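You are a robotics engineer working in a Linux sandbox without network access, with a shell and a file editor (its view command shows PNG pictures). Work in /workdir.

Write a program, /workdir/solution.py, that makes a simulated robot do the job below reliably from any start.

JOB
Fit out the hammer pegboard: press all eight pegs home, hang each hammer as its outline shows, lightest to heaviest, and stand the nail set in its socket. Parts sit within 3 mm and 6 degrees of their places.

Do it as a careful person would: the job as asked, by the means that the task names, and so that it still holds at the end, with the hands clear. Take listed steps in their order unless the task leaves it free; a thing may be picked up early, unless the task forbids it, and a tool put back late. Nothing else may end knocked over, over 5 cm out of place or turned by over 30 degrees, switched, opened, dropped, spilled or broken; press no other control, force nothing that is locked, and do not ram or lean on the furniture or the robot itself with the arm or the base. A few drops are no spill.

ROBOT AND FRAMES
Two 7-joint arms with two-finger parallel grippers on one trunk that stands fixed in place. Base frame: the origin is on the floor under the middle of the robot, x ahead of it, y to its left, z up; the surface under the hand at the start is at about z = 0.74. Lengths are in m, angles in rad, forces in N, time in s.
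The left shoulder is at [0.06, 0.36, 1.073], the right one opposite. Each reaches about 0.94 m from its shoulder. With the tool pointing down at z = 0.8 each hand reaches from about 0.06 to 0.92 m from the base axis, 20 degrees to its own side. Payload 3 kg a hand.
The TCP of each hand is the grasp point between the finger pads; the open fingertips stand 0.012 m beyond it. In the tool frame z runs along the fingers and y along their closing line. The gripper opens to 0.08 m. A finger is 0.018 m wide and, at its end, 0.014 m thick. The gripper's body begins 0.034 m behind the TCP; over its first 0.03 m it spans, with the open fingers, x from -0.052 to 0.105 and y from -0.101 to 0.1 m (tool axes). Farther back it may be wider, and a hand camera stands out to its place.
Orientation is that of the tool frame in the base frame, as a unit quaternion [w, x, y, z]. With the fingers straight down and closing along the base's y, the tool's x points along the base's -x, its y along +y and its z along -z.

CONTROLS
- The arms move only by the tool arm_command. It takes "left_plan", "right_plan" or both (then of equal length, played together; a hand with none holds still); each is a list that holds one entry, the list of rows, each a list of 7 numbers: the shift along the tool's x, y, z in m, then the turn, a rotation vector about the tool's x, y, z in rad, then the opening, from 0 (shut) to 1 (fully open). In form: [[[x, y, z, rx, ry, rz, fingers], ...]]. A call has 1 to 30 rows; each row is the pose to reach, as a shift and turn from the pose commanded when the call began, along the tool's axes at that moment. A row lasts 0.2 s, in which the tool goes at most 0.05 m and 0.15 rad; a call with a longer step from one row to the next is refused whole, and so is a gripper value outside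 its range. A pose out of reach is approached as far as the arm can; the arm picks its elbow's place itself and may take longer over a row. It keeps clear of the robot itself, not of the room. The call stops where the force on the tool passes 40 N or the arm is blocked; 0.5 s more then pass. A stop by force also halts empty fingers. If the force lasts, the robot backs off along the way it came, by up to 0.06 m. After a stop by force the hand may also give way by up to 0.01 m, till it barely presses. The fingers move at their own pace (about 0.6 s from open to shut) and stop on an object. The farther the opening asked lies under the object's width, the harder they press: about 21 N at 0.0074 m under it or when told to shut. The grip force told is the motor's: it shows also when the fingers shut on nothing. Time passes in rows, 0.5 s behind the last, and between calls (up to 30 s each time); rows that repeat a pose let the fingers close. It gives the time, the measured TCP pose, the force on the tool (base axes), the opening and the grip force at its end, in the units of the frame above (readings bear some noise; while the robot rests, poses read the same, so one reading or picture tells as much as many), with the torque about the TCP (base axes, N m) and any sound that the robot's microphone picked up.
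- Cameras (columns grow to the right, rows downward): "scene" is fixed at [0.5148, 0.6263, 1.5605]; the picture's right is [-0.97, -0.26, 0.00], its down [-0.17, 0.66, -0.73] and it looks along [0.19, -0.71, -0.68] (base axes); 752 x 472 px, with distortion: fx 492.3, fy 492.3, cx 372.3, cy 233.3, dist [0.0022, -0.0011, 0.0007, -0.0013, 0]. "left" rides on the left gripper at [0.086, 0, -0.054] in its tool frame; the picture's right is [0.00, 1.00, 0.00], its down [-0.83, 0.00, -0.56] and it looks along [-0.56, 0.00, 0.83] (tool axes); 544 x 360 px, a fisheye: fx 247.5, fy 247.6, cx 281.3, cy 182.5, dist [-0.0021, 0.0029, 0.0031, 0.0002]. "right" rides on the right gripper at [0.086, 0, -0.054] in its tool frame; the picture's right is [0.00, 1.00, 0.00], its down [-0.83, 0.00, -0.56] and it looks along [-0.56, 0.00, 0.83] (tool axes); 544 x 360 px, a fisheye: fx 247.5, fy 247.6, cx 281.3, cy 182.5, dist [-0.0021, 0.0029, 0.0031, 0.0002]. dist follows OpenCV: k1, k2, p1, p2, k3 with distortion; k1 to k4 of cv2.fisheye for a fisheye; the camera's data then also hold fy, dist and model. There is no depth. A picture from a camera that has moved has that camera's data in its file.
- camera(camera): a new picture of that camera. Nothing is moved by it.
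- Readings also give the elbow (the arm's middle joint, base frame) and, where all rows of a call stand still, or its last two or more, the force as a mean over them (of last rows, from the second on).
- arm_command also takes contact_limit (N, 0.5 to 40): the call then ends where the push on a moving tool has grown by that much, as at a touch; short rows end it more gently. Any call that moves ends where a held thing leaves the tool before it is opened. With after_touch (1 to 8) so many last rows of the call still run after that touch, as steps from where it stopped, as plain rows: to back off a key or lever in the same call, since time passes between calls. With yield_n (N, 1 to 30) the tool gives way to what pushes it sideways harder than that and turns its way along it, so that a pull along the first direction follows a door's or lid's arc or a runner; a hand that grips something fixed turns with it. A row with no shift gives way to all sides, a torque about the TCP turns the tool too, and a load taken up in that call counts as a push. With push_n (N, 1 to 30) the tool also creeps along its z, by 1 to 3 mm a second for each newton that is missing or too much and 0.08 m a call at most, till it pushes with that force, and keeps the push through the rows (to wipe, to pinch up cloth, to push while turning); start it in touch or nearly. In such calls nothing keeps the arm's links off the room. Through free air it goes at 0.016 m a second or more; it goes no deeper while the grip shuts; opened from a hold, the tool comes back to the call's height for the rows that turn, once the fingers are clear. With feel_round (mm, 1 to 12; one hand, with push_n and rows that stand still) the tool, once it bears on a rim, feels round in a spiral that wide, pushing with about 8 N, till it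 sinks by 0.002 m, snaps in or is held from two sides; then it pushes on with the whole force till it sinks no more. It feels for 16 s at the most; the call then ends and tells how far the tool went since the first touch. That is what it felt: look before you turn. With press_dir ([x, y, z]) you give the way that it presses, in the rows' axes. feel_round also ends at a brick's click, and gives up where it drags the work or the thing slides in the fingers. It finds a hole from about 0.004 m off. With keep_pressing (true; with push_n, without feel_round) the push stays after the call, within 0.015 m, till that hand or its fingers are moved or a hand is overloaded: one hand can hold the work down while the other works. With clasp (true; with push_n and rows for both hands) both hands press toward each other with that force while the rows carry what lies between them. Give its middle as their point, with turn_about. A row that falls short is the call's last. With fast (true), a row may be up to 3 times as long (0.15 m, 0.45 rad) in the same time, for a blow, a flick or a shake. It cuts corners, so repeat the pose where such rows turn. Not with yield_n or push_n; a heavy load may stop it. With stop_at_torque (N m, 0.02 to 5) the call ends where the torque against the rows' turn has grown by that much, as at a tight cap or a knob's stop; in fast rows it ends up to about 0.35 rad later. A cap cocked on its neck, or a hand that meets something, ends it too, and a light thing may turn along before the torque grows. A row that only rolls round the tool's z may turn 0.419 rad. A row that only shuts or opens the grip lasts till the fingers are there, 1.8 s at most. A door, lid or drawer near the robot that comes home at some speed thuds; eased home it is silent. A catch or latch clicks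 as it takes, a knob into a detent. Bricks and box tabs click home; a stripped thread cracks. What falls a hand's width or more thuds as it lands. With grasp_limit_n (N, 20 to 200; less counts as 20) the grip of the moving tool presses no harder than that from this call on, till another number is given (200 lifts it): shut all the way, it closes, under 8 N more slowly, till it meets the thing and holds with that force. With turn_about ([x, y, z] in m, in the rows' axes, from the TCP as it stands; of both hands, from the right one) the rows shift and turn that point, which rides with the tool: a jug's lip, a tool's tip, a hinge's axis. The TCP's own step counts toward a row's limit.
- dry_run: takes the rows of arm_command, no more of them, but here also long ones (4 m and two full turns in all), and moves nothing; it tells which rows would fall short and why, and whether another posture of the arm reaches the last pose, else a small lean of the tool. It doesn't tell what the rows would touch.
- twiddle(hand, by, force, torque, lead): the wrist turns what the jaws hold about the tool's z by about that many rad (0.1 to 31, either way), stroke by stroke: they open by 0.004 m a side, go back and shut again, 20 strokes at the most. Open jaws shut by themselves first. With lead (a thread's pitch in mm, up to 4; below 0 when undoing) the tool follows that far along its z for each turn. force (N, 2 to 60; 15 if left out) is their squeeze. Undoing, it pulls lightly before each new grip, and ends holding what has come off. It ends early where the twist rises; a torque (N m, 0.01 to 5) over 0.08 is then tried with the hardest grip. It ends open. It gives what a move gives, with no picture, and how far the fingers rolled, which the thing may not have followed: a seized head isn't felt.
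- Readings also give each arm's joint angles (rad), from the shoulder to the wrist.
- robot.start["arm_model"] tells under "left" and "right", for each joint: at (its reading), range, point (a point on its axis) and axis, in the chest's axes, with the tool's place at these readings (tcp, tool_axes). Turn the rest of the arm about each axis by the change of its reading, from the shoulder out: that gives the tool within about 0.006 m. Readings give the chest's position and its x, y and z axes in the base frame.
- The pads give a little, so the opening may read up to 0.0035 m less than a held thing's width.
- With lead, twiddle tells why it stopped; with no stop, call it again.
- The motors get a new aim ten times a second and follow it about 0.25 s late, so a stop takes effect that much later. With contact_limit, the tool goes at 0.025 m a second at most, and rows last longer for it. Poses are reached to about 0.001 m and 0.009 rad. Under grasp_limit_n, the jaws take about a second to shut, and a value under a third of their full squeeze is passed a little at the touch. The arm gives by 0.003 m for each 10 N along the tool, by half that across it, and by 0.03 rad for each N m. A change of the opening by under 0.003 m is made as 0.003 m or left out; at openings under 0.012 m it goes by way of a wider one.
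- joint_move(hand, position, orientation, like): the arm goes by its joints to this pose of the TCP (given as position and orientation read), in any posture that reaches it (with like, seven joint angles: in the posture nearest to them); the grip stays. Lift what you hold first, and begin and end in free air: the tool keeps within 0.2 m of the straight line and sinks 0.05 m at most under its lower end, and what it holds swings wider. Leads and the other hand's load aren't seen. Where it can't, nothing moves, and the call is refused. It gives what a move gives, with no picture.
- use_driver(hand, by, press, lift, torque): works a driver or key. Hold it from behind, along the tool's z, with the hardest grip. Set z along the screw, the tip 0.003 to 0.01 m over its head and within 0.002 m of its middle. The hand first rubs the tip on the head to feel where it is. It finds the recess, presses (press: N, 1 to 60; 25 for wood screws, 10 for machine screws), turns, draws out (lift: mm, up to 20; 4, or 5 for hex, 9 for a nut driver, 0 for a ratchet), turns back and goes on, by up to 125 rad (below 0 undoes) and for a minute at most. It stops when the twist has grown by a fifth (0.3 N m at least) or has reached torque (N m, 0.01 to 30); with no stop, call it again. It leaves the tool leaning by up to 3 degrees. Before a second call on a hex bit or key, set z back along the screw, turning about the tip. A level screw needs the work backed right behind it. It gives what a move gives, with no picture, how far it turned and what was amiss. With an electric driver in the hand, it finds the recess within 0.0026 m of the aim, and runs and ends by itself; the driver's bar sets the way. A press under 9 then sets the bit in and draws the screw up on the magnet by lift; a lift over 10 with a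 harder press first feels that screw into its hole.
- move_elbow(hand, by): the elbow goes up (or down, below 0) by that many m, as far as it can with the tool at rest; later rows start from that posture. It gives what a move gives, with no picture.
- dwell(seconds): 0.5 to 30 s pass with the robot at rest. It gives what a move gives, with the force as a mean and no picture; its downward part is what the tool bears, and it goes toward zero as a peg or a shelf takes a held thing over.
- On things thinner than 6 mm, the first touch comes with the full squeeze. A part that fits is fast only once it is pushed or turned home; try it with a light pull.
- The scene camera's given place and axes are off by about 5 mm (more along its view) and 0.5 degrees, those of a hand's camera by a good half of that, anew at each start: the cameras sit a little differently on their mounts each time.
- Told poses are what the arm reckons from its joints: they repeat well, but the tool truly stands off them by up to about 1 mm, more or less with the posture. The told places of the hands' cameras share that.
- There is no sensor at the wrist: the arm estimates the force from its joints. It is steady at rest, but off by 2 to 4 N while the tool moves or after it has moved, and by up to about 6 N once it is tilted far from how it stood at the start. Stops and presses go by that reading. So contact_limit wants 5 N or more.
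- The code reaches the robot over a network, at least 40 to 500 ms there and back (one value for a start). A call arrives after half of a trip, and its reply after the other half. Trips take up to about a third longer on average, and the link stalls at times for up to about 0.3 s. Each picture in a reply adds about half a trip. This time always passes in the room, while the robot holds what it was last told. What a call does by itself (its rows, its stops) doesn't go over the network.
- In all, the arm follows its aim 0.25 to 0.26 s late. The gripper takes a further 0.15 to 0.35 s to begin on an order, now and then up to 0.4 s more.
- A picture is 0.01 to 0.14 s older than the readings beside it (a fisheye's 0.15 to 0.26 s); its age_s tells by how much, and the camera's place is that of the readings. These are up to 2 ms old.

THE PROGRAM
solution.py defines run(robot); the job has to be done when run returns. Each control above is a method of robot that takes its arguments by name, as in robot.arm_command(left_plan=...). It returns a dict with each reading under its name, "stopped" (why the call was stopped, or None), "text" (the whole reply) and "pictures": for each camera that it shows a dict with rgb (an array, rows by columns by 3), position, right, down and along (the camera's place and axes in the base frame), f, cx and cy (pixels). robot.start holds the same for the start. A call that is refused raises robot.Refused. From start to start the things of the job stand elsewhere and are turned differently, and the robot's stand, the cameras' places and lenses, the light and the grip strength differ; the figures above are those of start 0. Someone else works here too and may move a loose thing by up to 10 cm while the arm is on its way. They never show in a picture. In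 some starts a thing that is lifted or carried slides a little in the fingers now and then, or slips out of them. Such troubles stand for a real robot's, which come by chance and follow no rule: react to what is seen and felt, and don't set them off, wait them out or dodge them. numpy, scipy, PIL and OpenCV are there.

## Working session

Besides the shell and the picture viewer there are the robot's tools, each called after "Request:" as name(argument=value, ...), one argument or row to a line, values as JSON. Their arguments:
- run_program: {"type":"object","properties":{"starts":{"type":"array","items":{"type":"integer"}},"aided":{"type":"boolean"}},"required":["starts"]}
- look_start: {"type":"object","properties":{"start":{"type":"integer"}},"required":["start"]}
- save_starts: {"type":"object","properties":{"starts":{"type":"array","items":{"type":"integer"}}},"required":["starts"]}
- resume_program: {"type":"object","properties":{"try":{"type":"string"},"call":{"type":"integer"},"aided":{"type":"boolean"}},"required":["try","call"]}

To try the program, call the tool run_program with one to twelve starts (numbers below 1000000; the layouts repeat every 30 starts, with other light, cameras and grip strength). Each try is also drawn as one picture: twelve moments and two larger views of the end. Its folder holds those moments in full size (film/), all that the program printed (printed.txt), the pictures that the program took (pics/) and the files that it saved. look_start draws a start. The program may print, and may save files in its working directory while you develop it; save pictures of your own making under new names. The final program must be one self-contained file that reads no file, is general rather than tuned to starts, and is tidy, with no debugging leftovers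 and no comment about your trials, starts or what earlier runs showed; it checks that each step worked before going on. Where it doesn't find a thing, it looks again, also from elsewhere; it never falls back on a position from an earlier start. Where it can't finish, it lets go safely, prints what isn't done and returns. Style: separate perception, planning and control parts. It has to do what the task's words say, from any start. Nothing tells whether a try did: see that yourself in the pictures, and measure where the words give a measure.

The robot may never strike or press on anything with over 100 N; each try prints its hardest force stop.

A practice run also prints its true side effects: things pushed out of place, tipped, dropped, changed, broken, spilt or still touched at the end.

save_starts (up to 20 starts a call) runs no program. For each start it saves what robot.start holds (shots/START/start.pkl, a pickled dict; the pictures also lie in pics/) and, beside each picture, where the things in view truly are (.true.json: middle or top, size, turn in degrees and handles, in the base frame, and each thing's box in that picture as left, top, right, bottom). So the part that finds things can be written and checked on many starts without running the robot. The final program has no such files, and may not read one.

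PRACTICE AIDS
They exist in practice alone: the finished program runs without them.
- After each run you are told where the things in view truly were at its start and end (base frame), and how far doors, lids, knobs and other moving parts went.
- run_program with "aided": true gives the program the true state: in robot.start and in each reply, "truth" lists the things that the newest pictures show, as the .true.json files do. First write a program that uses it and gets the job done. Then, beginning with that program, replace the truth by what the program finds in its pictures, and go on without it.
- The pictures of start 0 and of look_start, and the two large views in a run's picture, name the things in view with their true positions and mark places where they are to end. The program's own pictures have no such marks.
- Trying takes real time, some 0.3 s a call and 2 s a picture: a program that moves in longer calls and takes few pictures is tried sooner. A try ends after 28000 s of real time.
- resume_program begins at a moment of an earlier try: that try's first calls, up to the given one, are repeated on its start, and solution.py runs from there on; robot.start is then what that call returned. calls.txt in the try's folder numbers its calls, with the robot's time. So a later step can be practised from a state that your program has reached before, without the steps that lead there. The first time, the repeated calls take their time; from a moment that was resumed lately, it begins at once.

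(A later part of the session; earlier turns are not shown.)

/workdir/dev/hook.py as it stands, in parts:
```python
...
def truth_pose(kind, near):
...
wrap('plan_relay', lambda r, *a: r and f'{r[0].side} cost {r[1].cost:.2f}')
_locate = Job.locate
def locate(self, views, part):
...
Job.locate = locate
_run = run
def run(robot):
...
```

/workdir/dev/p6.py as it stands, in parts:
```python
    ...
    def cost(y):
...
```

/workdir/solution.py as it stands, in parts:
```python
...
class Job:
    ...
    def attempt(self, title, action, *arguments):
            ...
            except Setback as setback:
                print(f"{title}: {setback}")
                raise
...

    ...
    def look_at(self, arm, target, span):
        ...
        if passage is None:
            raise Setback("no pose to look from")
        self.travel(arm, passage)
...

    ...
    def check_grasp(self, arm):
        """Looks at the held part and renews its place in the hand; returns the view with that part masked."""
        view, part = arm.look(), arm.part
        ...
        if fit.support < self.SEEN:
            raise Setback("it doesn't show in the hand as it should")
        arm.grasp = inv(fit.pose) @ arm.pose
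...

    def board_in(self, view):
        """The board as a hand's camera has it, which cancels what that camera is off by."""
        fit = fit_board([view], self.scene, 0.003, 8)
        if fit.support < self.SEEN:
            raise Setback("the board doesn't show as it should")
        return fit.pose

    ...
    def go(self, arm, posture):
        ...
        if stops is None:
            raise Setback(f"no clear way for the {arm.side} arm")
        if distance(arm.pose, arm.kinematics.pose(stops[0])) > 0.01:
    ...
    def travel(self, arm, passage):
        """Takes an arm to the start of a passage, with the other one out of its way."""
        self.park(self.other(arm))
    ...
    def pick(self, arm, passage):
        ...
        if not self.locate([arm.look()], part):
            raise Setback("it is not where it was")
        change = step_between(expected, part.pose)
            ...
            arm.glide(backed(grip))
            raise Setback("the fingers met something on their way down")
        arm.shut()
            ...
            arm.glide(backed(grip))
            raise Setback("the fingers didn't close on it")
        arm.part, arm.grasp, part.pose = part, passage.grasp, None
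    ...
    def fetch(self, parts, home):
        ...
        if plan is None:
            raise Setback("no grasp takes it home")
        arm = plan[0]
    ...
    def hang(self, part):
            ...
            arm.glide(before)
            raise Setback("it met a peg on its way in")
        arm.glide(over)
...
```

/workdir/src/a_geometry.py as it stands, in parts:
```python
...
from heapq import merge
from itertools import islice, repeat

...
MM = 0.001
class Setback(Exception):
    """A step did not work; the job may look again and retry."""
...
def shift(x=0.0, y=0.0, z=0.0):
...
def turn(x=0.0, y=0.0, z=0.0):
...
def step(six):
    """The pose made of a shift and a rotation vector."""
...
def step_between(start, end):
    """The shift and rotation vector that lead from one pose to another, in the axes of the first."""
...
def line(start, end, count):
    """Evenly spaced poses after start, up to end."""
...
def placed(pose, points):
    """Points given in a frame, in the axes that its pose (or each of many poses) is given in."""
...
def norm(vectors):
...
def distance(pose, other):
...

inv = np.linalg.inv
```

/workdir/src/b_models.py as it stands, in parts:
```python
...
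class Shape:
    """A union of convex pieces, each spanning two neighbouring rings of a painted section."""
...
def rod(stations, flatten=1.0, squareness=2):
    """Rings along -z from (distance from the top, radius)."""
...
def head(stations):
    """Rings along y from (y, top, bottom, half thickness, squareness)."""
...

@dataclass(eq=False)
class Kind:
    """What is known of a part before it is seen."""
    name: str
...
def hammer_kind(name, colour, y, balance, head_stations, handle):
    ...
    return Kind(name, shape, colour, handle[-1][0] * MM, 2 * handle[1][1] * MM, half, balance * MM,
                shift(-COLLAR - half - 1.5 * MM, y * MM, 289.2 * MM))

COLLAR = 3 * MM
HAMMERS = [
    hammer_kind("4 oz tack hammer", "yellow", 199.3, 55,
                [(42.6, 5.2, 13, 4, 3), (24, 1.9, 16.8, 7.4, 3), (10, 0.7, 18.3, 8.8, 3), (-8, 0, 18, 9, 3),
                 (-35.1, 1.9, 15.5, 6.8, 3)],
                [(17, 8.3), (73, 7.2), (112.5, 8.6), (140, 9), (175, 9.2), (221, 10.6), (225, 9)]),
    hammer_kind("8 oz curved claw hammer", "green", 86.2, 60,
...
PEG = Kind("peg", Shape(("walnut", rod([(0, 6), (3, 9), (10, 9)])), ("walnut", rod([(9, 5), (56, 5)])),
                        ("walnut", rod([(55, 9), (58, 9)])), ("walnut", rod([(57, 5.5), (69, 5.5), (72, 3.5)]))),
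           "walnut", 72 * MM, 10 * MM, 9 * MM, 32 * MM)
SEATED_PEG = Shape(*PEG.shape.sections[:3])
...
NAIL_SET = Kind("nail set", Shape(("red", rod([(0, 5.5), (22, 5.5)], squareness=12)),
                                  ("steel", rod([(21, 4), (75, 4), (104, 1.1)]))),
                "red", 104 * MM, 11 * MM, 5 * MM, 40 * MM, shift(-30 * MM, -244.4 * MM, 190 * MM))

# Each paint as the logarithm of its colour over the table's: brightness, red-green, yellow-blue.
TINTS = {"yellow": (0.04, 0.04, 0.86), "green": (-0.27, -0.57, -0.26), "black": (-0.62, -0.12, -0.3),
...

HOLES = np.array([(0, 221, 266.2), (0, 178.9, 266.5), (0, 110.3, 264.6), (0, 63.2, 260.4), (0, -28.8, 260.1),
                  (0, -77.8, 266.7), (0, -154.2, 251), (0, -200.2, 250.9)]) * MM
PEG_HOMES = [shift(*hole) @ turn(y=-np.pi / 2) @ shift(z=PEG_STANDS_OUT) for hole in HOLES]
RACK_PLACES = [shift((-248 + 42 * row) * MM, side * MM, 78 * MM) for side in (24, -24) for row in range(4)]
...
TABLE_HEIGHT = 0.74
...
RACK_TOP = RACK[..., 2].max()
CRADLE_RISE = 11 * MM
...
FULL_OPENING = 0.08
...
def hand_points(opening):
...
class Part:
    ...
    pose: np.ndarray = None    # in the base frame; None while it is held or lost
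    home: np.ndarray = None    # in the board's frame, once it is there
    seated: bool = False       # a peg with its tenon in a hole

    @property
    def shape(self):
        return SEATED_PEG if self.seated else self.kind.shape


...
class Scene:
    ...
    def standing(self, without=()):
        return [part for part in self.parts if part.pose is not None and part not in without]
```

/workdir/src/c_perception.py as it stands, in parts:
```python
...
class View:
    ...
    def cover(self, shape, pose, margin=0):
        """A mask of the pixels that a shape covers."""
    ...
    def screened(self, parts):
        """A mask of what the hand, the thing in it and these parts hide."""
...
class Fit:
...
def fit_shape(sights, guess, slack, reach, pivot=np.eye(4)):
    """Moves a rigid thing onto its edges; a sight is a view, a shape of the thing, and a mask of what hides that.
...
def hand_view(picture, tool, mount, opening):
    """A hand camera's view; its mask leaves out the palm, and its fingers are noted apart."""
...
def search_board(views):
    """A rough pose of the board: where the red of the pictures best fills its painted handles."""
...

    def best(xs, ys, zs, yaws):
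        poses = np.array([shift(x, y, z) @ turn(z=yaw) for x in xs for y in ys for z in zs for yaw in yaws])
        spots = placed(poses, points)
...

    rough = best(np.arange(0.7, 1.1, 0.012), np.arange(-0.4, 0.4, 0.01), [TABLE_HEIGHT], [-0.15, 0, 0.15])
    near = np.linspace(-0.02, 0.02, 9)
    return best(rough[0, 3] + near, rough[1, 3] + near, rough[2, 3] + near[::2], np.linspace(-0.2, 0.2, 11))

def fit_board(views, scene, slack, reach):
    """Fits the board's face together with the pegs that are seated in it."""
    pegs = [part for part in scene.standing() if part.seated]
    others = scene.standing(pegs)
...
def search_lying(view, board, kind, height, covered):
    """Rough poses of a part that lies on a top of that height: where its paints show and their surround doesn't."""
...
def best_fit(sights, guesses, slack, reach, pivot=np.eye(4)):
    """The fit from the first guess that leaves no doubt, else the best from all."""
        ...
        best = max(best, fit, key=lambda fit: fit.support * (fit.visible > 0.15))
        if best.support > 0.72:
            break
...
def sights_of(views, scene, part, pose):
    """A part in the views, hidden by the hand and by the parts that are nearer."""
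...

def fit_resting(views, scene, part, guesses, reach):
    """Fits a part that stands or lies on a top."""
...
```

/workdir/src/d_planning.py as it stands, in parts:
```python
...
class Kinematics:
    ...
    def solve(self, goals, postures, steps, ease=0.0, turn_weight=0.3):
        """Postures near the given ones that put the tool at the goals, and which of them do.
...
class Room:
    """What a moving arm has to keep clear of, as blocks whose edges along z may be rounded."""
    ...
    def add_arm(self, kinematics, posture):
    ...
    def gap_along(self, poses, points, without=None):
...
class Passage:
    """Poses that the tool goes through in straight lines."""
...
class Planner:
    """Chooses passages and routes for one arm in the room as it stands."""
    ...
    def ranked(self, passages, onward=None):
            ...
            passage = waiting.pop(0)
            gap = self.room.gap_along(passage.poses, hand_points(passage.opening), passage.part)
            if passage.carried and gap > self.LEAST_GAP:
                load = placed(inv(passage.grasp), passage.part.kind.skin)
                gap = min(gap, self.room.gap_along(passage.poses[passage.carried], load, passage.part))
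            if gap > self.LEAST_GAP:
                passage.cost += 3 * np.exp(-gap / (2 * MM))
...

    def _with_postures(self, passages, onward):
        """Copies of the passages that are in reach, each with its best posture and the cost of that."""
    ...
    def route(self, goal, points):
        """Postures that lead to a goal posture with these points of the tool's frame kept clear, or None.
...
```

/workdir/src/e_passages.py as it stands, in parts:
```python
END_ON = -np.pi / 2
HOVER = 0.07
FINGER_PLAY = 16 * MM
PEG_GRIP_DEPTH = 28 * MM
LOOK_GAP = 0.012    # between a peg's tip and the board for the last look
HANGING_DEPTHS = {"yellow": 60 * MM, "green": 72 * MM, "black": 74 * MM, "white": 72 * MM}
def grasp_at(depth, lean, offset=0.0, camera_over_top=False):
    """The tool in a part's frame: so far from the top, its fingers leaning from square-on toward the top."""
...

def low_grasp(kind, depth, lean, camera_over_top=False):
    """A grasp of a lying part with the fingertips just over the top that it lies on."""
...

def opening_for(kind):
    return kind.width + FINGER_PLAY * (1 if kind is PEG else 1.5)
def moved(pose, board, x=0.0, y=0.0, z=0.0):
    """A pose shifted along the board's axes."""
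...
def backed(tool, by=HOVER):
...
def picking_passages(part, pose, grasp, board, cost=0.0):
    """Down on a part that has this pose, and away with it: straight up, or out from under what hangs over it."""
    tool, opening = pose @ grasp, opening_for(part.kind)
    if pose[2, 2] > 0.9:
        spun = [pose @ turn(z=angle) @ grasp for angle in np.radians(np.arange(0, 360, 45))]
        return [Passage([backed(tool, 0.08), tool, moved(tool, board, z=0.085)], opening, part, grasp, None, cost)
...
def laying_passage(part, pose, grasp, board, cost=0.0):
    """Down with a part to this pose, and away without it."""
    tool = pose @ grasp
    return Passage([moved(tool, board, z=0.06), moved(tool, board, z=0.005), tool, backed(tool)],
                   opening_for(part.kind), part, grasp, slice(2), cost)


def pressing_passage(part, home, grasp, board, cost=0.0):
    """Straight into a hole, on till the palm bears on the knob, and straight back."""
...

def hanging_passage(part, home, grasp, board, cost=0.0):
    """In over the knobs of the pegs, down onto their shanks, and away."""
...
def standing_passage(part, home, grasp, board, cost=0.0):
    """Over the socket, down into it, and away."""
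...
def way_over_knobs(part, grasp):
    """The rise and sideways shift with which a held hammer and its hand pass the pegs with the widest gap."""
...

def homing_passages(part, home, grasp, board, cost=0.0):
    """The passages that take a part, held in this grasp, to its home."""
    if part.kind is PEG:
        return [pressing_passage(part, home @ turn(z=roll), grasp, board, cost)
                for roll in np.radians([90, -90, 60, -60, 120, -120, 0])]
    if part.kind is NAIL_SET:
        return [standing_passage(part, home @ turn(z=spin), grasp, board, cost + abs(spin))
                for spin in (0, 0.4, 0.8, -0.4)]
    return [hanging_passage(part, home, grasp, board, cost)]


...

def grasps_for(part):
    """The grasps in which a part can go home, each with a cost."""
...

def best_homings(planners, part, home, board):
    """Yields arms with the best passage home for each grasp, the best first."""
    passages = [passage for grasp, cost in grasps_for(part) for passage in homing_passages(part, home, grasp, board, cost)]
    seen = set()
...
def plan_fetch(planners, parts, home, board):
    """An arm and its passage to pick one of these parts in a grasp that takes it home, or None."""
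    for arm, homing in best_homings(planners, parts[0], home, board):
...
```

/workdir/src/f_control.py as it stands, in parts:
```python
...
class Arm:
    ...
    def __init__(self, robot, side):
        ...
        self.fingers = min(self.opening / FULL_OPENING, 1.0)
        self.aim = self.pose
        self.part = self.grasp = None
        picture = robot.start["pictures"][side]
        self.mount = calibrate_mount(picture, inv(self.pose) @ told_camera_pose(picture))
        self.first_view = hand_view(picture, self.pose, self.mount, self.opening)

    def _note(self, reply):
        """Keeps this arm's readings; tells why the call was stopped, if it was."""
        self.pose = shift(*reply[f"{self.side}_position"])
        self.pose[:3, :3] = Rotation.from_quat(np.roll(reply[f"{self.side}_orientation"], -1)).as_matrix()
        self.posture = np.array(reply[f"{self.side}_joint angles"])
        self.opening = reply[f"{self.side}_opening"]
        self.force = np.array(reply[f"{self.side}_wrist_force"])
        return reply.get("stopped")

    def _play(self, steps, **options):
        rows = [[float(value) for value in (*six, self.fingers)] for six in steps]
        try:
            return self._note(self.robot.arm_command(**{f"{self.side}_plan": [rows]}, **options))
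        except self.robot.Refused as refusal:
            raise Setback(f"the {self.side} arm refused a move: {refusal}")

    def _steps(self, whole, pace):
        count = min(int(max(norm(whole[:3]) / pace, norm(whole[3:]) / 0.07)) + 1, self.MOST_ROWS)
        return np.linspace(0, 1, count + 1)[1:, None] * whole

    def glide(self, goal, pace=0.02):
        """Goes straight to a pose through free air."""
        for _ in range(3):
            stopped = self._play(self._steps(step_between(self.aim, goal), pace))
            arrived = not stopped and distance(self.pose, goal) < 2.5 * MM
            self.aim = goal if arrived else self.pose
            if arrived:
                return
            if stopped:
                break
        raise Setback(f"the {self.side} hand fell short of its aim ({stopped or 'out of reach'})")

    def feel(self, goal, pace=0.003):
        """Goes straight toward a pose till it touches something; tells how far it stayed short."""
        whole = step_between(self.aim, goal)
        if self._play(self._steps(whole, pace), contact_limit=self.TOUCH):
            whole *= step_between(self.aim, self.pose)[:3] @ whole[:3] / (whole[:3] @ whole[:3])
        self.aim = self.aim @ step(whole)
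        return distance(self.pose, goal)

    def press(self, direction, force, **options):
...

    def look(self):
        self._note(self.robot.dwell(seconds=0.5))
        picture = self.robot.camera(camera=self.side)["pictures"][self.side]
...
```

```bash
cd /workdir && cp -r src dev/src_013 && python3 - <<'E'
import re
def sub(f,a,b):
    s=open(f).read(); assert s.count(a)==1,(f,a,s.count(a)); open(f,'w').write(s.replace(a,b))

# ---- models
f='src/b_models.py'
sub(f,'''    home: np.ndarray = None    # in the board's frame, once it is there
    seated: bool = False       # a peg with its tenon in a hole

    @property
    def shape(self):
        return SEATED_PEG if self.seated else self.kind.shape
''','''    home: np.ndarray = None    # in the board's frame, once it has been put there
    done: bool = False         # seen to sit there as it should

    @property
    def shape(self):
        """As much of it as shows."""
        return self.kind.shape if self.home is None else SHOWN_AT_HOME.get(self.kind, self.kind.shape)

    def lose(self):
        self.pose, self.home, self.done = None, None, False
''')
sub(f,'''        return [part for part in self.parts if part.pose is not None and part not in without]''',
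'''        return [part for part in self.parts if part.pose is not None and part not in without]

    def lost(self):
        return [part for part in self.parts if part.pose is None]

    def free_rack_places(self):
        places = [self.board @ place for place in RACK_PLACES]
        return [place for place in places if all(distance(place, part.pose) > 0.015 for part in self.standing())]''')
sub(f,'''# Each paint as''','''SHOWN_AT_HOME = {PEG: SEATED_PEG, NAIL_SET: Shape(NAIL_SET.shape.sections[0], ("steel", rod([(21, 4), (52, 4)])))}

# Each paint as''')
sub(f,'''HOLES = np.array([(0, 221, 266.2), (0, 178.9, 266.5), (0, 110.3, 264.6), (0, 63.2, 260.4), (0, -28.8, 260.1),
                  (0, -77.8, 266.7), (0, -154.2, 251), (0, -200.2, 250.9)]) * MM''',
'''HOLES = np.array([(0, 221, 267.8), (0, 178.9, 267.9), (0, 110.6, 265.9), (0, 63.6, 261.7), (0, -28.9, 261),
                  (0, -77.9, 267.3), (0, -154.1, 251.6), (0, -200.1, 251.4)]) * MM''')
sub(f,"shift(-COLLAR - half - 1.5 * MM, y * MM, 289.2 * MM))","shift(-COLLAR - half - 2 * MM, y * MM, 290 * MM))")

# ---- perception
f='src/c_perception.py'
sub(f,'''    return best(rough[0, 3] + near, rough[1, 3] + near, rough[2, 3] + near[::2], np.linspace(-0.2, 0.2, 11))''',
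'''    return best(rough[0, 3] + near, rough[1, 3] + near, np.linspace(-0.2, 0.2, 11))''')
sub(f,'''    def best(xs, ys, zs, yaws):
        poses = np.array([shift(x, y, z) @ turn(z=yaw) for x in xs for y in ys for z in zs for yaw in yaws])''',
'''    def best(xs, ys, yaws):
        poses = np.array([shift(x, y, TABLE_HEIGHT) @ turn(z=yaw) for x in xs for y in ys for yaw in yaws])''')
sub(f,"np.arange(-0.4, 0.4, 0.01), [TABLE_HEIGHT], [-0.15, 0, 0.15])","np.arange(-0.4, 0.4, 0.01), [-0.15, 0, 0.15])")
sub(f,"pegs = [part for part in scene.standing() if part.seated]","pegs = [part for part in scene.standing() if part.kind is PEG and part.done]")
s=open(f).read()
i=s.index('def fit_resting(')
s=s[:i]+'''def fit_resting(views, scene, part, guess, reach):
    """Fits a part that stands or lies on a top: flat on it if that will do, else propped up in any way."""
    sights, middle = sights_of(views, scene, part, guess), shift(z=-part.kind.length / 2)
    if is_upright(guess):
        return fit_shape(sights, guess, [0.005, 0.005, 0, 0, 0, 0], reach, middle)
    flat = fit_shape(sights, guess, [0, 0.01, 0.01, 0.06, 0, 0], reach, middle)
    if flat.support > SURE:
        return flat
    propped = fit_shape(sights, flat.pose, [0.008, 0.01, 0.01, 0.06, 0.08, 0.1 * (part.kind in HAMMERS)], reach, middle)
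    return propped if propped.support > flat.support + 0.1 else flat


def search_resting(views, scene, part):
    """The best fit of a part that may be anywhere on the bench."""
    others = scene.standing([part])
    heights = (0, RACK_TOP, CRADLE_RISE) if part.kind is NAIL_SET else (0, RACK_TOP)
    guesses = scene.free_rack_places() if part.kind is PEG else []
    for view in views:
        covered = view.screened(other for other in others if other.kind is part.kind or other.home is not None)
        guesses += [guess for height in heights for guess in search_lying(view, scene.board, part.kind, height, covered)]
    fits = [fit_resting(views, scene, part, guess, 6) for guess in guesses]
    return max(fits, key=lambda fit: fit.support * (fit.visible > 0.3), default=Fit(None, 0.0, 0.0))


def fit_held(view, tool, kind, grasp):
    """Fits a part between the pads, where it can have slid and pivoted."""
    slips = sorted(product((0, 5, -5, 10, -10, 17, -17, 25, -25), (0, 0.12, -0.12, 0.3, -0.3, 0.5, -0.5)),
                   key=lambda slip: abs(slip[0]) + 40 * abs(slip[1]))
    guesses = [tool @ turn(y=pivot) @ inv(grasp) @ shift(z=slide * MM) for slide, pivot in slips]
    covered = 0 if abs(grasp[2, 2]) > 0.9 else view.fingers
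    slack = [0.0015, 0.0005, 0.004, 0.005, 0.12, 0.02 * (kind in HAMMERS)]
    return best_fit([(view, kind.shape, covered)], guesses, slack, 10, shift(*grasp[:3, 3]))


def fit_placed(view, scene, part, pose):
    """Fits a part that should be at home with this pose."""
    if part.kind is PEG:
        guesses, slack = [pose @ shift(z=out * MM) for out in (0, 4, 8)], [0.0005, 0.0005, 0.004, 0.01, 0.01, 0]
    elif part.kind is NAIL_SET:
        guesses, slack = [pose @ shift(z=out * MM) for out in (0, 6)], [0.001, 0.001, 0.004, 0.02, 0.02, 0.05]
    else:
        guesses, slack = [pose @ shift(x=-out * MM) for out in (0, 8, 18)], [0.004, 0.004, 0.004, 0.05, 0.03, 0.05]
    return best_fit(sights_of([view], scene, part, pose), guesses, slack, 8)
'''
s=s.replace("if best.support > 0.72:","if best.support > SURE:")
s=s.replace('''@dataclass
class Fit:
''','''SEEN, SURE = 0.5, 0.72    # the support with which a fit is believed, and with which no better one is sought


@dataclass
class Fit:
''')
open(f,'w').write(s)
f='src/a_geometry.py'
sub(f,"from itertools import islice, repeat","from itertools import islice, product, repeat")
sub(f,'''inv = np.linalg.inv
''','''def is_upright(pose):
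    return pose[2, 2] > 0.9


inv = np.linalg.inv
''')

# ---- planning
f='src/d_planning.py'
sub(f,'''            gap = self.room.gap_along(passage.poses, hand_points(passage.opening), passage.part)
            if passage.carried and gap > self.LEAST_GAP:
                load = placed(inv(passage.grasp), passage.part.kind.skin)
                gap = min(gap, self.room.gap_along(passage.poses[passage.carried], load, passage.part))
            if gap''','''            gap = self.gap(passage)
            if gap''')
sub(f,'''    def _with_postures(self''','''    def gap(self, passage):
        """The least gap that the hand and its load leave along a passage."""
        gap = self.room.gap_along(passage.poses, hand_points(passage.opening), passage.part)
        if passage.carried and gap > self.LEAST_GAP:
            load = placed(inv(passage.grasp), passage.part.kind.skin)
            gap = min(gap, self.room.gap_along(passage.poses[passage.carried], load, passage.part))
        return gap

    def _with_postures(self''')

f='src/e_passages.py'
s=open(f).read()
a=s.index('def low_grasp('); b=s.index('def opening_for(')
s=s[:a]+'''def low_grasp(axis_height, depth, lean, camera_over_top=False):
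    """A grasp of a lying part with the fingertips just over the top below it."""
    height = (12 * np.cos(lean) + 9 * abs(np.sin(lean))) * MM + TIP_GAP
    return grasp_at(depth, lean, max(height - axis_height, 0), camera_over_top)


def hanging_grasps(kind):
    """Grasps under the pegs, with the palm tipped away from them and the camera over the head."""
    return [(low_grasp(kind.rest_height, HANGING_DEPTHS[kind.badge], lean, True), 0) for lean in (0.47, 0.36)]


def carrying_grasps(kind):
    depth = kind.balance if kind in HAMMERS else 0.02
    return [(low_grasp(kind.rest_height, depth + extra, lean, over), 40 * extra) for extra in (0, 0.01, 0.02)
            for lean, over in ((0, False), (0.27, False), (0.15, True), (0.5, True))]


def peg_grasps(upright):
    if upright:
        return [(grasp_at(PEG_GRIP_DEPTH, END_ON + tilt), 2 * abs(tilt)) for tilt in (0, 0.12, -0.12, 0.24, -0.24)]
    return [(low_grasp(PEG.rest_height, 22 * MM, lean, over), 0)
            for lean, over in ((-0.9, False), (-1.0, False), (-0.4, True), (-0.5, True))]


def nail_set_grasps(axis_height):
    """Grasps of the cap with the fingertips, which leaves the palm room before the pegs."""
    return [(low_grasp(min(axis_height, 11 * MM), 11 * MM, lean), 0.5 * abs(lean)) for lean in (0, 0.15, -0.15, -0.3)]


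def grasps_for(part, board):
    """The grasps in which a part can go home, each with a cost."""
    if part.kind is PEG:
        return peg_grasps(is_upright(part.pose))
    if part.kind is NAIL_SET:
        return nail_set_grasps((inv(board) @ part.pose)[2, 3])
    return hanging_grasps(part.kind)


'''+s[b:]
a=s.index('def grasps_for(part):'); b=s.index('def best_homings(')
s=s[:a]+s[b:]
open(f,'w').write(s)
sub(f,"FINGER_PLAY = 16 * MM\n","TIP_GAP = 2.5 * MM\nFINGER_PLAY = 16 * MM\n")
sub(f,'''    """Down on a part that has this pose, and away with it: straight up, or out from under what hangs over it."""
    tool, opening = pose @ grasp, opening_for(part.kind)
    if pose[2, 2] > 0.9:
''','''    """To a part that has this pose, and away with it: off its pegs, straight up, or out from under what is over it."""
    tool, opening = pose @ grasp, opening_for(part.kind)
    if part.home is not None:
        rise, aside = way_over_knobs(part, grasp)
        off = moved(board @ part.home @ grasp, board, 0, aside, rise)
        poses = [moved(tool, board, x=-0.085), tool, moved(tool, board, z=4 * MM), off, moved(off, board, x=-0.11)]
        return [Passage(poses, opening, part, grasp, slice(3, None), cost)]
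    if is_upright(pose):
''')
sub(f,'''    return Passage([moved(tool, board, z=0.06), moved(tool, board, z=0.005), tool, backed(tool)],''',
'''    return Passage([moved(tool, board, z=0.06), moved(tool, board, z=0.022), tool, backed(tool)],''')
sub(f,'''def hanging_passage(''','''def pushing_passages(part, board):
    """With shut fingers against the knob of a peg that is in its hole."""
    tips = grasp_at(-12 * MM, END_ON)
    return [Passage([board @ part.home @ shift(z=out) @ turn(z=roll) @ tips for out in (0.07, 0.016, 0, 0.07)], 0.0, part)
            for roll in PEG_ROLLS]


def hanging_passage(''')
sub(f,'''        return [pressing_passage(part, home @ turn(z=roll), grasp, board, cost)
                for roll in np.radians([90, -90, 60, -60, 120, -120, 0])]
    if part.kind is NAIL_SET:
        return [standing_passage(part, home @ turn(z=spin), grasp, board, cost + abs(spin))
                for spin in (0, 0.4, 0.8, -0.4)]
    return [hanging_passage(part, home, grasp, board, cost)]
''','''        return [pressing_passage(part, home @ turn(z=roll), grasp, board, cost) for roll in PEG_ROLLS]
    return [(standing_passage if part.kind is NAIL_SET else hanging_passage)(part, home, grasp, board, cost)]
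''')
sub(f,"LOOK_GAP =","PEG_ROLLS = np.radians([90, -90, 60, -60, 120, -120, 0, 180])\nLOOK_GAP =")
sub(f,'''    passages = [passage for grasp, cost in grasps_for(part) for passage in homing_passages(part, home, grasp, board, cost)]''',
'''    passages = [passage for grasp, cost in grasps_for(part, board)
                for passage in homing_passages(part, home, grasp, board, cost)]''')
sub(f,'''    """An arm and its passage to pick one of these parts in a grasp that takes it home, or None."""''',
'''    """An arm and its passage to pick one of these like parts in a grasp that takes it home, or None."""''')

# ---- control
f='src/f_control.py'
s=open(f).read()
s=s.replace('''        self.aim = self.pose
        self.part = self.grasp = None
        picture''','''        self.aim = self.pose
        self.trail = []    # the poses through which the hand came to where it is
        self.part = self.grasp = None
        self.snaps = 0
        picture''')
s=s.replace('''        self.first_view = hand_view(picture, self.pose, self.mount, self.opening)
''','')
a=s.index('    def _note('); b=s.index('    def look(')
s=s[:a]+'''    def _note(self, reply):
        self.pose = shift(*reply[f"{self.side}_position"])
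        self.pose[:3, :3] = Rotation.from_quat(np.roll(reply[f"{self.side}_orientation"], -1)).as_matrix()
        self.posture = np.array(reply[f"{self.side}_joint angles"])
        self.opening = reply[f"{self.side}_opening"]

    def _call(self, control, **arguments):
        """Calls a control of the robot and keeps its readings; tells why it was stopped, if it was."""
        try:
            reply = control(**arguments)
        except self.robot.Refused as refusal:
            raise Setback(f"the {self.side} arm refused a move: {refusal}")
        self._note(reply)
        self.snaps += sum(line.startswith("heard") and "snap" in line for line in reply["text"].splitlines())
        if self.part and not self.holds(self.part.kind):
            self.part, self.aim = None, self.pose
            raise Setback("it slipped out of the fingers")
        return reply["stopped"]

    def _play(self, steps, **options):
        rows = [[float(value) for value in (*six, self.fingers)] for six in steps]
        return self._call(self.robot.arm_command, **{f"{self.side}_plan": [rows]}, **options)

    def _shares(self, whole, pace):
        count = min(int(max(norm(whole[:3]) / pace, norm(whole[3:]) / 0.07)) + 1, self.MOST_ROWS)
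        return np.linspace(0, 1, count + 1)[1:, None]

    def glide(self, goal, pace=0.02):
        """Goes straight to a pose through free air."""
        self.trail.append(self.aim)
        for _ in range(3):
            whole = step_between(self.aim, goal)
            stopped = self._play(self._shares(whole, pace) * whole)
            arrived = not stopped and distance(self.pose, goal) < 2.5 * MM
            self.aim = goal if arrived else self.pose
            if arrived:
                return
            if stopped:
                break
        raise Setback(f"the {self.side} hand fell short of its aim ({stopped or 'out of reach'})")

    def feel(self, goal, pace=0.003, touch=9.0):
        """Goes straight toward a pose, ever slower, till it touches something; tells how far it stayed short."""
        self.trail.append(self.aim)
        whole = step_between(self.aim, goal)
        shares = 1 - (1 - self._shares(whole, pace / 1.6)) ** 1.6
        if self._play(shares * whole, contact_limit=touch):
            whole *= step_between(self.aim, self.pose)[:3] @ whole[:3] / (whole[:3] @ whole[:3])
        self.aim = self.aim @ step(whole)
        return distance(self.pose, goal)

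    def press(self, direction, force, **options):
        """Bears on something along a direction of the base frame."""
        way = [float(value) for value in direction @ self.pose[:3, :3]]
        self._play(np.zeros((5, 6)), push_n=force, press_dir=way, **options)
        self.aim = self.pose

    def back_out(self):
        """Leaves a tight place the way it came."""
        way, self.trail = self.trail[::-1], []
        for pose in way:
            if distance(self.aim, pose) > MM:
                self.glide(pose, 0.008)
        self.trail = []

    def swing(self, posture):
        """Goes by the joints to a posture."""
        goal = self.kinematics.pose(posture)
        orientation = np.roll(Rotation.from_matrix(goal[:3, :3]).as_quat(), 1)
        self.trail = []
        stopped = self._call(self.robot.joint_move, hand=self.side, position=goal[:3, 3].tolist(),
                             orientation=orientation.tolist(), like=posture.tolist())
        self.aim = self.pose if stopped else goal
        if stopped:
            raise Setback(f"the {self.side} arm was stopped on its way ({stopped})")

    def open(self, opening):
        self.part = None
        if abs(opening / FULL_OPENING - self.fingers) > 0.01:
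            self.fingers = opening / FULL_OPENING
            self._play(np.zeros((3, 6)))

    def shut(self):
        self.fingers = 0.0
        self._play(np.zeros((5, 6)))

    def holds(self, kind):
        return 0.5 * kind.width < self.opening < 1.4 * kind.width

'''+s[b:]
s=s.replace("self._note(self.robot.dwell(seconds=0.5))","self._call(self.robot.dwell, seconds=0.5)")
open(f,'w').write(s)
E
cat > src/g_job.py <<'E'


# ======================================================================================
# The job
# ======================================================================================

class Job:
    TRIES = 7
    PRESS_FORCE = 28
    HOME_SHIFT, HOME_TURN = 2.3 * MM, 0.06    # what a part may be seen off its home by
    OUTLOOKS = [(-0.1, 0.14, 0.3), (-0.1, -0.14, 0.3), (-0.2, 0.25, 0.22), (-0.2, -0.36, 0.22), (-0.15, 0, 0.2),
                (-0.08, 0.25, 0.2), (-0.08, -0.3, 0.2), (-0.27, 0.08, 0.18), (-0.27, -0.15, 0.18), (-0.15, -0.5, 0.3)]

    def __init__(self, robot):
        self.arms = [Arm(robot, side) for side in ("left", "right")]
        self.rests = {arm: rest_posture(arm.kinematics, arm.posture) for arm in self.arms}
        self.pegs = [Part(PEG) for _ in PEG_HOMES]
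        self.hammers, self.nail_set = [Part(kind) for kind in HAMMERS], Part(NAIL_SET)
        self.tools = self.hammers + [self.nail_set]
        self.scene = Scene(None, self.pegs + self.tools)

    def run(self):
        if not self.attempt("finding the board", self.find_board):
            print("Not done: the board was not found, so nothing was moved.")
            return
        self.attempt("finding the parts", self.find_parts)
        for _ in range(2):
            for title, action, target in self.open_steps():
                self.attempt(title, action, target)
            self.attempt("last look", self.inspect)
            if not self.open_steps():
                break
        for arm in self.arms:
            self.attempt("clearing the hands", self.retire, arm)
        undone = [title for title, _, _ in self.open_steps()]
        print(f"Not done: {', '.join(undone)}." if undone else "Done: the pegs, the hammers and the nail set are home.")

    def open_steps(self):
        """What is still to do, in its order. The row of pegs ends at the side that the arms reach best."""
        holes = list(enumerate(PEG_HOMES, 1))[::-1 if self.scene.board[1, 3] > 0 else 1]
        steps = [(f"peg {number} from the left", self.press_peg, home) for number, home in holes
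                 if not any(peg.done and peg.home is home for peg in self.pegs)]
        steps += [(part.kind.name, self.hang, part) for part in self.hammers if not part.done]
        return steps + [(NAIL_SET.name, self.stand, self.nail_set)] * (not self.nail_set.done)

    def attempt(self, title, action, *arguments):
        """Tries a step till it works, backing out after each setback; tells whether it did."""
        for _ in range(self.TRIES):
            try:
                for arm in self.arms:
                    arm.back_out()
                action(*arguments)
                return True
            except Setback as setback:
                print(f"{title}: {setback}")
        return False

    # ---- Looking

    def find_board(self):
        views = [arm.look() for arm in self.arms]
        self.scene.board = search_board(views)
        fit = fit_board(views, self.scene, 0.012, 10)
        if fit.support < SEEN:
            for arm in self.arms:
                arm.glide(shift(-0.02, 0, 0.015) @ turn(y=-0.0) @ arm.aim @ turn(y=-0.05))
                arm.trail = []
            raise Setback("it doesn't show from here")
        self.set_board(fit.pose)
        self.update(views, self.tools)

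    def find_parts(self):
        views = [self.look_at(*outlook) for outlook in self.OUTLOOKS[:2]]
        fit = fit_board(views, self.scene, 0.005, 8)
        if fit.support >= SEEN:
            self.set_board(fit.pose)
        self.update(views, self.tools)

    def set_board(self, pose):
        """Stands the board on the table, and takes the pegs to be in their rack till a near look tells otherwise."""
        self.scene.board = shift(z=TABLE_HEIGHT - pose[2, 3]) @ pose
        for peg, place in zip(self.pegs, RACK_PLACES):
            peg.pose = self.scene.board @ place

    def look_at(self, x, y, span, z=0.04):
        """A view of a point of the board's frame from the hand that gets there best."""
        target = placed(self.scene.board, (x, y, z))
        for arm in self.arms[::1 if y > 0 else -1]:
            passage = self.planner(arm).best(looking_passages(target, self.scene.board, span))
            if passage:
                self.travel(arm, passage)
                return arm.look()
        raise Setback("no pose to look from")

    def update(self, views, parts):
        """Renews the poses of loose parts: near where they were, else anywhere. One that should show and doesn't is lost."""
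        for part in parts:
            fit = Fit(None, 0.0, 1.0) if part.pose is None else fit_resting(views, self.scene, part, part.pose, 12)
            if fit.visible > 0.3:
                part.pose = fit.pose if fit.support >= SEEN else None
        for part in parts:
            if part.pose is None:
                fit = search_resting(views, self.scene, part)
                part.pose = fit.pose if fit.support >= SEEN and fit.visible > 0.3 else None

    def loose(self, parts):
        return [part for part in parts if part.home is None and all(arm.part is not part for arm in self.arms)]

    def look_around(self, wanted):
        """Looks over the bench from one place after another till none of these parts is lost."""
        for outlook in self.OUTLOOKS:
            lost = [part for part in wanted if part.pose is None]
            if lost:
                self.update([self.look_at(*outlook)], list(dict.fromkeys(self.loose(self.tools) + lost)))

    def check_grasp(self, arm):
        """Looks at the held part and renews its place in the hand; returns the view with that part masked."""
        view, part = arm.look(), arm.part
        fit = fit_held(view, arm.pose, part.kind, arm.grasp)
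        if fit.support < SEEN * 0.9:
            raise Setback("it doesn't show in the hand as it should")
        arm.grasp = inv(fit.pose) @ arm.pose
        view.fingers |= view.cover(part.shape, fit.pose, 4)
        return view

    def board_in(self, view):
        """The board as a hand's camera has it, which cancels what that camera is off by."""
        fit = fit_board([view], self.scene, 0.003, 8)
        if fit.support < SEEN:
            raise Setback("the board doesn't show as it should")
        return fit.pose

    def judge(self, view, part, leeway=1):
        """Notes how a part that was put at home sits there, or that it is gone."""
        board = self.board_in(view)
        fit = fit_placed(view, self.scene, part, board @ part.home)
        if fit.visible < 0.15:
            return
        if fit.support < SEEN * 0.8:
            part.lose()
            return
        part.pose = self.scene.board @ inv(board) @ fit.pose
        off = step_between(board @ part.home, fit.pose)
        part.done = norm(off[:3]) < leeway * self.HOME_SHIFT and norm(off[3:]) < leeway * self.HOME_TURN

    def inspect(self):
        """Looks whether all that was put at home is still there."""
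        self.put_down()
        for side in (1, -1):
            view = self.look_at(-0.03, 0.13 * side, 0.27, 0.24)
            for part in self.tools:
                if part.done and part.home[1, 3] * side > 0:
                    self.judge(view, part, leeway=2.5)

    # ---- Getting about

    def other(self, arm):
        return self.arms[arm is self.arms[0]]

    def planner(self, arm, other_parked=True):
        room, other = Room(self.scene), self.other(arm)
        room.add_arm(other.kinematics, self.rests[other] if other_parked else other.posture)
        return Planner(arm.kinematics, arm.posture, room)

    def planners(self):
        return {arm: self.planner(arm) for arm in self.arms}

    def go(self, arm, posture):
        stops = self.planner(arm, other_parked=False).route(posture, arm.points())
        if stops is None:
            raise Setback(f"no clear way for the {arm.side} arm")
        if distance(arm.pose, arm.kinematics.pose(stops[0])) > 0.01:
            arm.glide(arm.kinematics.pose(stops[0]))
        for stop in stops[1:]:
            arm.swing(stop)

    def park(self, arm):
        if norm(arm.posture - self.rests[arm]) > 0.3:
            self.go(arm, self.rests[arm])

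    def travel(self, arm, passage):
        """Takes an arm to the start of a passage, with the other one out of its way."""
        self.park(self.other(arm))
        self.go(arm, passage.posture)
        if distance(arm.pose, passage.poses[0]) > 0.005:
            arm.glide(passage.poses[0])
        arm.trail = []

    def retire(self, arm):
        self.put_down()
        self.park(arm)

    # ---- Handling

    def pick(self, arm, passage):
        part, expected = passage.part, passage.part.pose
        arm.open(passage.opening)
        self.travel(arm, passage)
        if part.home is None:
            self.update([arm.look()], list(dict.fromkeys([part] + self.loose(self.tools))))
        if part.pose is None:
            raise Setback("it is not where it was")
        passage = replace(passage, poses=[part.pose @ inv(expected) @ pose for pose in passage.poses])
        change = step_between(arm.aim, passage.poses[0])
        if norm(change[:3]) > 0.015 or norm(change[3:]) > 0.1 or self.planner(arm).gap(passage) < MM:
            raise Setback("things lie otherwise than they did")
        hover, grip, *lifts = passage.poses
        arm.glide(line(hover, grip, 2)[0])
        if arm.feel(grip) > 3 * MM:
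            raise Setback("the fingers met something on their way")
        arm.shut()
        if not arm.holds(part.kind):
            arm.open(passage.opening)
            raise Setback("the fingers didn't close on it")
        part.lose()
        arm.part, arm.grasp = part, passage.grasp
        try:
            for lift in lifts:
                arm.glide(lift, 0.008)
        finally:
            arm.trail = [lifts[-1]]
        arm.trail = []

    def lay(self, arm, places):
        """Lays the held part down at one of these poses, which come with their costs."""
        part, board = arm.part, self.scene.board
        passage = self.planner(arm).best([laying_passage(part, pose, arm.grasp, board, cost) for pose, cost in places])
        if passage is None:
            raise Setback("no place to lay it down")
        self.travel(arm, passage)
        self.check_grasp(arm)
        _, near, down, away = laying_passage(part, board @ passage.goal, arm.grasp, board).poses
        arm.glide(near, 0.01)
        if arm.feel(down, 0.002) > 8 * MM and is_upright(passage.goal):
            arm.press(-board[:3, 2], 10, feel_round=4)
        part.pose = board @ passage.goal
        arm.open(passage.opening)
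        arm.trail = [away]
        arm.back_out()

    def put_down(self):
        for arm in self.arms:
            if arm.part:
                racked = [(place, 0) for place in self.scene.free_rack_places() if arm.part.kind is PEG]
                self.lay(arm, racked + resting_poses(arm.part.kind, self.scene.board))

    def take(self, parts, home):
        """Picks one of these parts in a grasp that takes it home, laying it elsewhere first if need be."""
        self.put_down()
        self.look_around(parts)
        found = [part for part in parts if part.pose is not None]
        if not found:
            raise Setback("it is nowhere to be seen")
        groups = [[part for part in found if is_upright(part.pose)]] + [[part] for part in found if not is_upright(part.pose)]
        for group in filter(None, groups):
            plan = plan_fetch(self.planners(), group, home, self.scene.board)
            relay = not plan and not is_upright(group[0].pose) and plan_relay(self.planners(), group[0], home, self.scene.board)
            if relay:
                arm, pick, rest = relay
                self.pick(arm, pick)
                self.lay(arm, [(rest, 0)])
                plan = plan_fetch(self.planners(), group, home, self.scene.board)
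            if plan:
                self.pick(*plan)
                return plan[0]
        raise Setback("no grasp takes it home")

    def bring(self, parts, home):
        """Brings one of these parts before its home; gives the arm, the passage there and the board, as seen from near."""
        arm = next((arm for arm in self.arms if arm.part in parts), None) or self.take(parts, home)
        passage = self.planner(arm).best(homing_passages(arm.part, home, arm.grasp, self.scene.board))
        if passage:
            self.travel(arm, passage)
            self.check_grasp(arm)
            passage = homing_passage(arm.part, passage.goal, arm.grasp, self.scene.board)
            if self.planner(arm).gap(passage) < MM:
                raise Setback("it has slid in the fingers")
        else:
            self.put_down()
            raise Setback("no way home in that grasp")
        arm.glide(passage.poses[1])
        board = self.board_in(self.check_grasp(arm))
        return arm, homing_passage(arm.part, passage.goal, arm.grasp, board), board

    def release(self, arm, passage, home):
        """Lets go of a part at its home, draws back and looks how it sits."""
        part = arm.part
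        part.home, part.pose = home, self.scene.board @ home
        arm.open(passage.opening)
        arm.trail = [shift(*(passage.poses[-1] - passage.poses[-2])[:3, 3]) @ arm.aim]
        arm.back_out()
        self.judge(arm.look(), part)
        if not part.done:
            raise Setback("it isn't at its place" if part.home is None else "it doesn't sit right")

    # ---- The steps

    def press_peg(self, home):
        begun = [peg for peg in self.pegs if peg.home is home]
        if begun:
            self.push_home(begun[0])
            return
        arm, passage, board = self.bring([peg for peg in self.pegs if peg.home is None], home)
        inward, snaps = board[:3, 0], arm.snaps

        def depth():
            return placed(inv(board) @ arm.pose @ inv(arm.grasp), (0, 0, -PEG.length))[0]

        arm.glide(moved(passage.poses[1], board, x=LOOK_GAP - 4 * MM))
        arm.feel(passage.poses[2], 0.002)
        if depth() < 4 * MM:
            arm.press(inward, 12, feel_round=4)
        if depth() < 4 * MM:
            raise Setback("it didn't find its hole")
        arm.press(inward, self.PRESS_FORCE)
        if arm.snaps == snaps:
            self.check_grasp(arm)
            if depth() < 7 * MM:
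                raise Setback("it didn't go into its hole")
        peg = arm.part
        self.release(arm, passage, home)
        if arm.snaps == snaps:
            peg.done = False
            raise Setback("it didn't snap in")

    def push_home(self, peg):
        choices = [(arm, self.planner(arm).best(pushing_passages(peg, self.scene.board))) for arm in self.arms]
        choices = [choice for choice in choices if choice[1]]
        if not choices:
            raise Setback("no way to push it")
        arm, passage = min(choices, key=lambda choice: choice[1].cost)
        arm.shut()
        self.travel(arm, passage)
        arm.glide(passage.poses[1])
        arm.feel(passage.poses[2], 0.0015)
        arm.press(self.scene.board[:3, 0], self.PRESS_FORCE + 2)
        arm.back_out()
        arm.open(opening_for(PEG) * 2)
        self.judge(arm.look(), peg)
        if not peg.done:
            raise Setback("it still isn't home")

    def hang(self, part):
        pegs = [peg for peg in self.pegs if peg.done and abs(peg.home[1, 3] - part.kind.home[1, 3]) < 0.035]
        if len(pegs) < 2:
            return
        arm, passage, board = self.bring([part], part.kind.home)
        _, before, inside, over, home, _ = passage.poses
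        arm.glide(before)
        if arm.feel(inside, 0.005) > 4 * MM:
            raise Setback("it met a peg on its way in")
        arm.feel(over, 0.003, touch=7)
        arm.feel(home, 0.001, touch=5)
        self.release(arm, passage, part.kind.home)

    def stand(self, part):
        if part.home is not None:
            part.lose()
        arm, passage, board = self.bring([part], part.kind.home)
        _, over, home, _ = passage.poses
        arm.glide(over)
        if arm.feel(moved(home, board, z=-3 * MM), 0.003) > 12 * MM:
            raise Setback("it didn't go into its socket")
        self.release(arm, passage, part.kind.home)


def run(robot):
    Job(robot).run()
E
python3 - <<'E'
def sub(f,a,b):
    s=open(f).read(); assert s.count(a)==1,(f,a,s.count(a)); open(f,'w').write(s.replace(a,b))
f='/workdir/src/e_passages.py'
sub(f,'''                   opening_for(part.kind), part, grasp, slice(2), cost)
''','''                   opening_for(part.kind), part, grasp, slice(2), cost, inv(board) @ pose)
''')
sub(f,'''def homing_passages(part, home, grasp, board, cost=0.0):
    """The passages that take a part, held in this grasp, to its home."""
    if part.kind is PEG:
        return [pressing_passage(part, home @ turn(z=roll), grasp, board, cost) for roll in PEG_ROLLS]
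    return [(standing_passage if part.kind is NAIL_SET else hanging_passage)(part, home, grasp, board, cost)]
''','''def homing_passage(part, goal, grasp, board, cost=0.0):
    passage = {PEG: pressing_passage, NAIL_SET: standing_passage}.get(part.kind, hanging_passage)
    return passage(part, goal, grasp, board, cost)


def homing_passages(part, home, grasp, board, cost=0.0):
    """The passages that take a part, held in this grasp, to its home; a peg may go in at any roll."""
    return [homing_passage(part, home @ turn(z=roll), grasp, board, cost)
            for roll in (PEG_ROLLS if part.kind is PEG else [0])]


def rest_posture(kinematics, posture):
    """A posture that keeps an arm out of the other one's way."""
    rest = shift(0.35, 0.5 * np.sign(kinematics.points[0, 1]), 1.2) @ turn(y=np.pi)
    return kinematics.solve(rest[None], posture[None], 30, ease=0.6)[0][0]
''')
sub('/workdir/src/g_job.py',"shift(-0.02, 0, 0.015) @ turn(y=-0.0) @ arm.aim","shift(-0.02, 0, 0.015) @ arm.aim")
f='/workdir/dev/hook.py'
s=open(f).read()
a=s.index('_locate = Job.locate'); b=s.index('_run = run')
s=s[:a]+'''_update = Job.update
def update(self, views, parts):
    old = [p.pose for p in parts]; _update(self, views, parts)
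    for k, (part, o) in enumerate(zip(parts, old)):
        d = None if o is None or part.pose is None else step_between(o, part.pose)*[1e3,1e3,1e3,57.3,57.3,57.3]
        if k == 0 or d is None or abs(d).max() > 5: print('update', part.kind.badge, 'LOST' if part.pose is None else 'FOUND' if d is None else d, '' if part.pose is None else truth_pose(part.kind, part.pose))
Job.update = update
'''+s[b:]
open(f,'w').write(s)
E
cat dev/q3.py; dev/mk.sh
```

```text
exec(open('/workdir/dev/T.py').read())
def true_scene(s):
    T=truth(s); b=T['board']; parts=[Part(PEG,b@p) for p in RACK_PLACES]
    for key,k in KINDS.items():
        t=[T[n][0] for n in T if key in n][0]; parts.append(Part(k,true_pose(k,t)))
    return Scene(b,parts)
def sim(s):
    S=start(s); K={h:Kinematics(S['arm_model'][h],S['chest position']) for h in('left','right')}
    Q={h:np.array(S[h+'_joint angles']) for h in K}
    PK={h:K[h].solve((shift(0.35,0.5*(1 if h=='left' else -1),1.2)@turn(y=np.pi))[None],Q[h][None],30,0.6)[0][0] for h in K}
    sc=true_scene(s); o=f'{s}:'; t0=time.time(); Q=dict(PK)
    def planners():
        P={}
        for h in K:
            r=Room(sc); g='left' if h=='right' else 'right'; r.add_arm(K[g],PK[g]); P[h]=Planner(K[h],Q[h],r)
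        return P
    def go(h,p,load=None):
        g='left' if h=='right' else 'right'
        bad=''
        if norm(Q[g]-PK[g])>0.01:
            if planners()[g].route(PK[g],hand_points(0.04)) is None: bad+='!park'
            Q[g]=PK[g]
        pts=hand_points(p.opening)
        if load: pts=np.vstack([pts,placed(inv(p.grasp),load.kind.skin)])
        r=planners()[h].route(p.posture,pts)
        if r is None: bad+='!route'; pickle.dump((s,h,Q[h],p.posture,pts,sc.board,[(x.kind.badge,x.pose,x.seated) for x in sc.parts]),open(f'/tmp/route{s}_{int(time.time())%1000}.pkl','wb')); print(h,Q[h].round(2),p.posture.round(2))
        q=p.posture[None]
        for T in p.poses: q=K[h].solve(T[None],q,6)[0]
        Q[h]=q[0]; return bad
    def finish(h,pick,home):
        part=pick.part; bad=go(h,pick); part.pose=None
        p=planners()[h].best(homing_passages(part,home,pick.grasp,sc.board))
        if not p: return 'NOHOME'
        bad+=go(h,p,part); part.pose=sc.board@home; part.home=home; part.seated=part.kind is PEG
        return f'{h[0]}{pick.cost:.1f}/{p.cost:.1f}{bad}'
    for home in PEG_HOMES[::-1 if sc.board[1,3]>0 else 1]:
        pl=plan_fetch(planners(),[p for p in sc.parts if p.kind is PEG and p.home is None],home,sc.board)
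        o+=' '+(finish(*pl,home) if pl else 'NONE')
    for part in sc.parts[8:]:
        home=part.kind.home; o+=f' | {part.kind.badge}'
        pl=plan_fetch(planners(),[part],home,sc.board)
        if not pl:
            r=plan_relay(planners(),part,home,sc.board)
            if not r: o+=' NORELAY'; continue
            h,pick,rest=r; bad=go(h,pick); part.pose=None
            p=planners()[h].best([laying_passage(part,rest,pick.grasp,sc.board)]); bad+=go(h,p,part); part.pose=rest
            o+=f' relay {h[0]}{pick.cost:.1f}{bad} {((inv(sc.board)@rest)[:2,3]*1000).round()}'
            pl=plan_fetch(planners(),[part],home,sc.board)
        o+=' '+(finish(*pl,home) if pl else 'NONE')
    return o+f' {time.time()-t0:.0f}s'
if __name__=='__main__':
    from multiprocessing import Pool
    with Pool(2) as P:
        for o in P.imap(sim,[int(a) for a in sys.argv[1:]]): print(o,flush=True)
1656 solution.py
```

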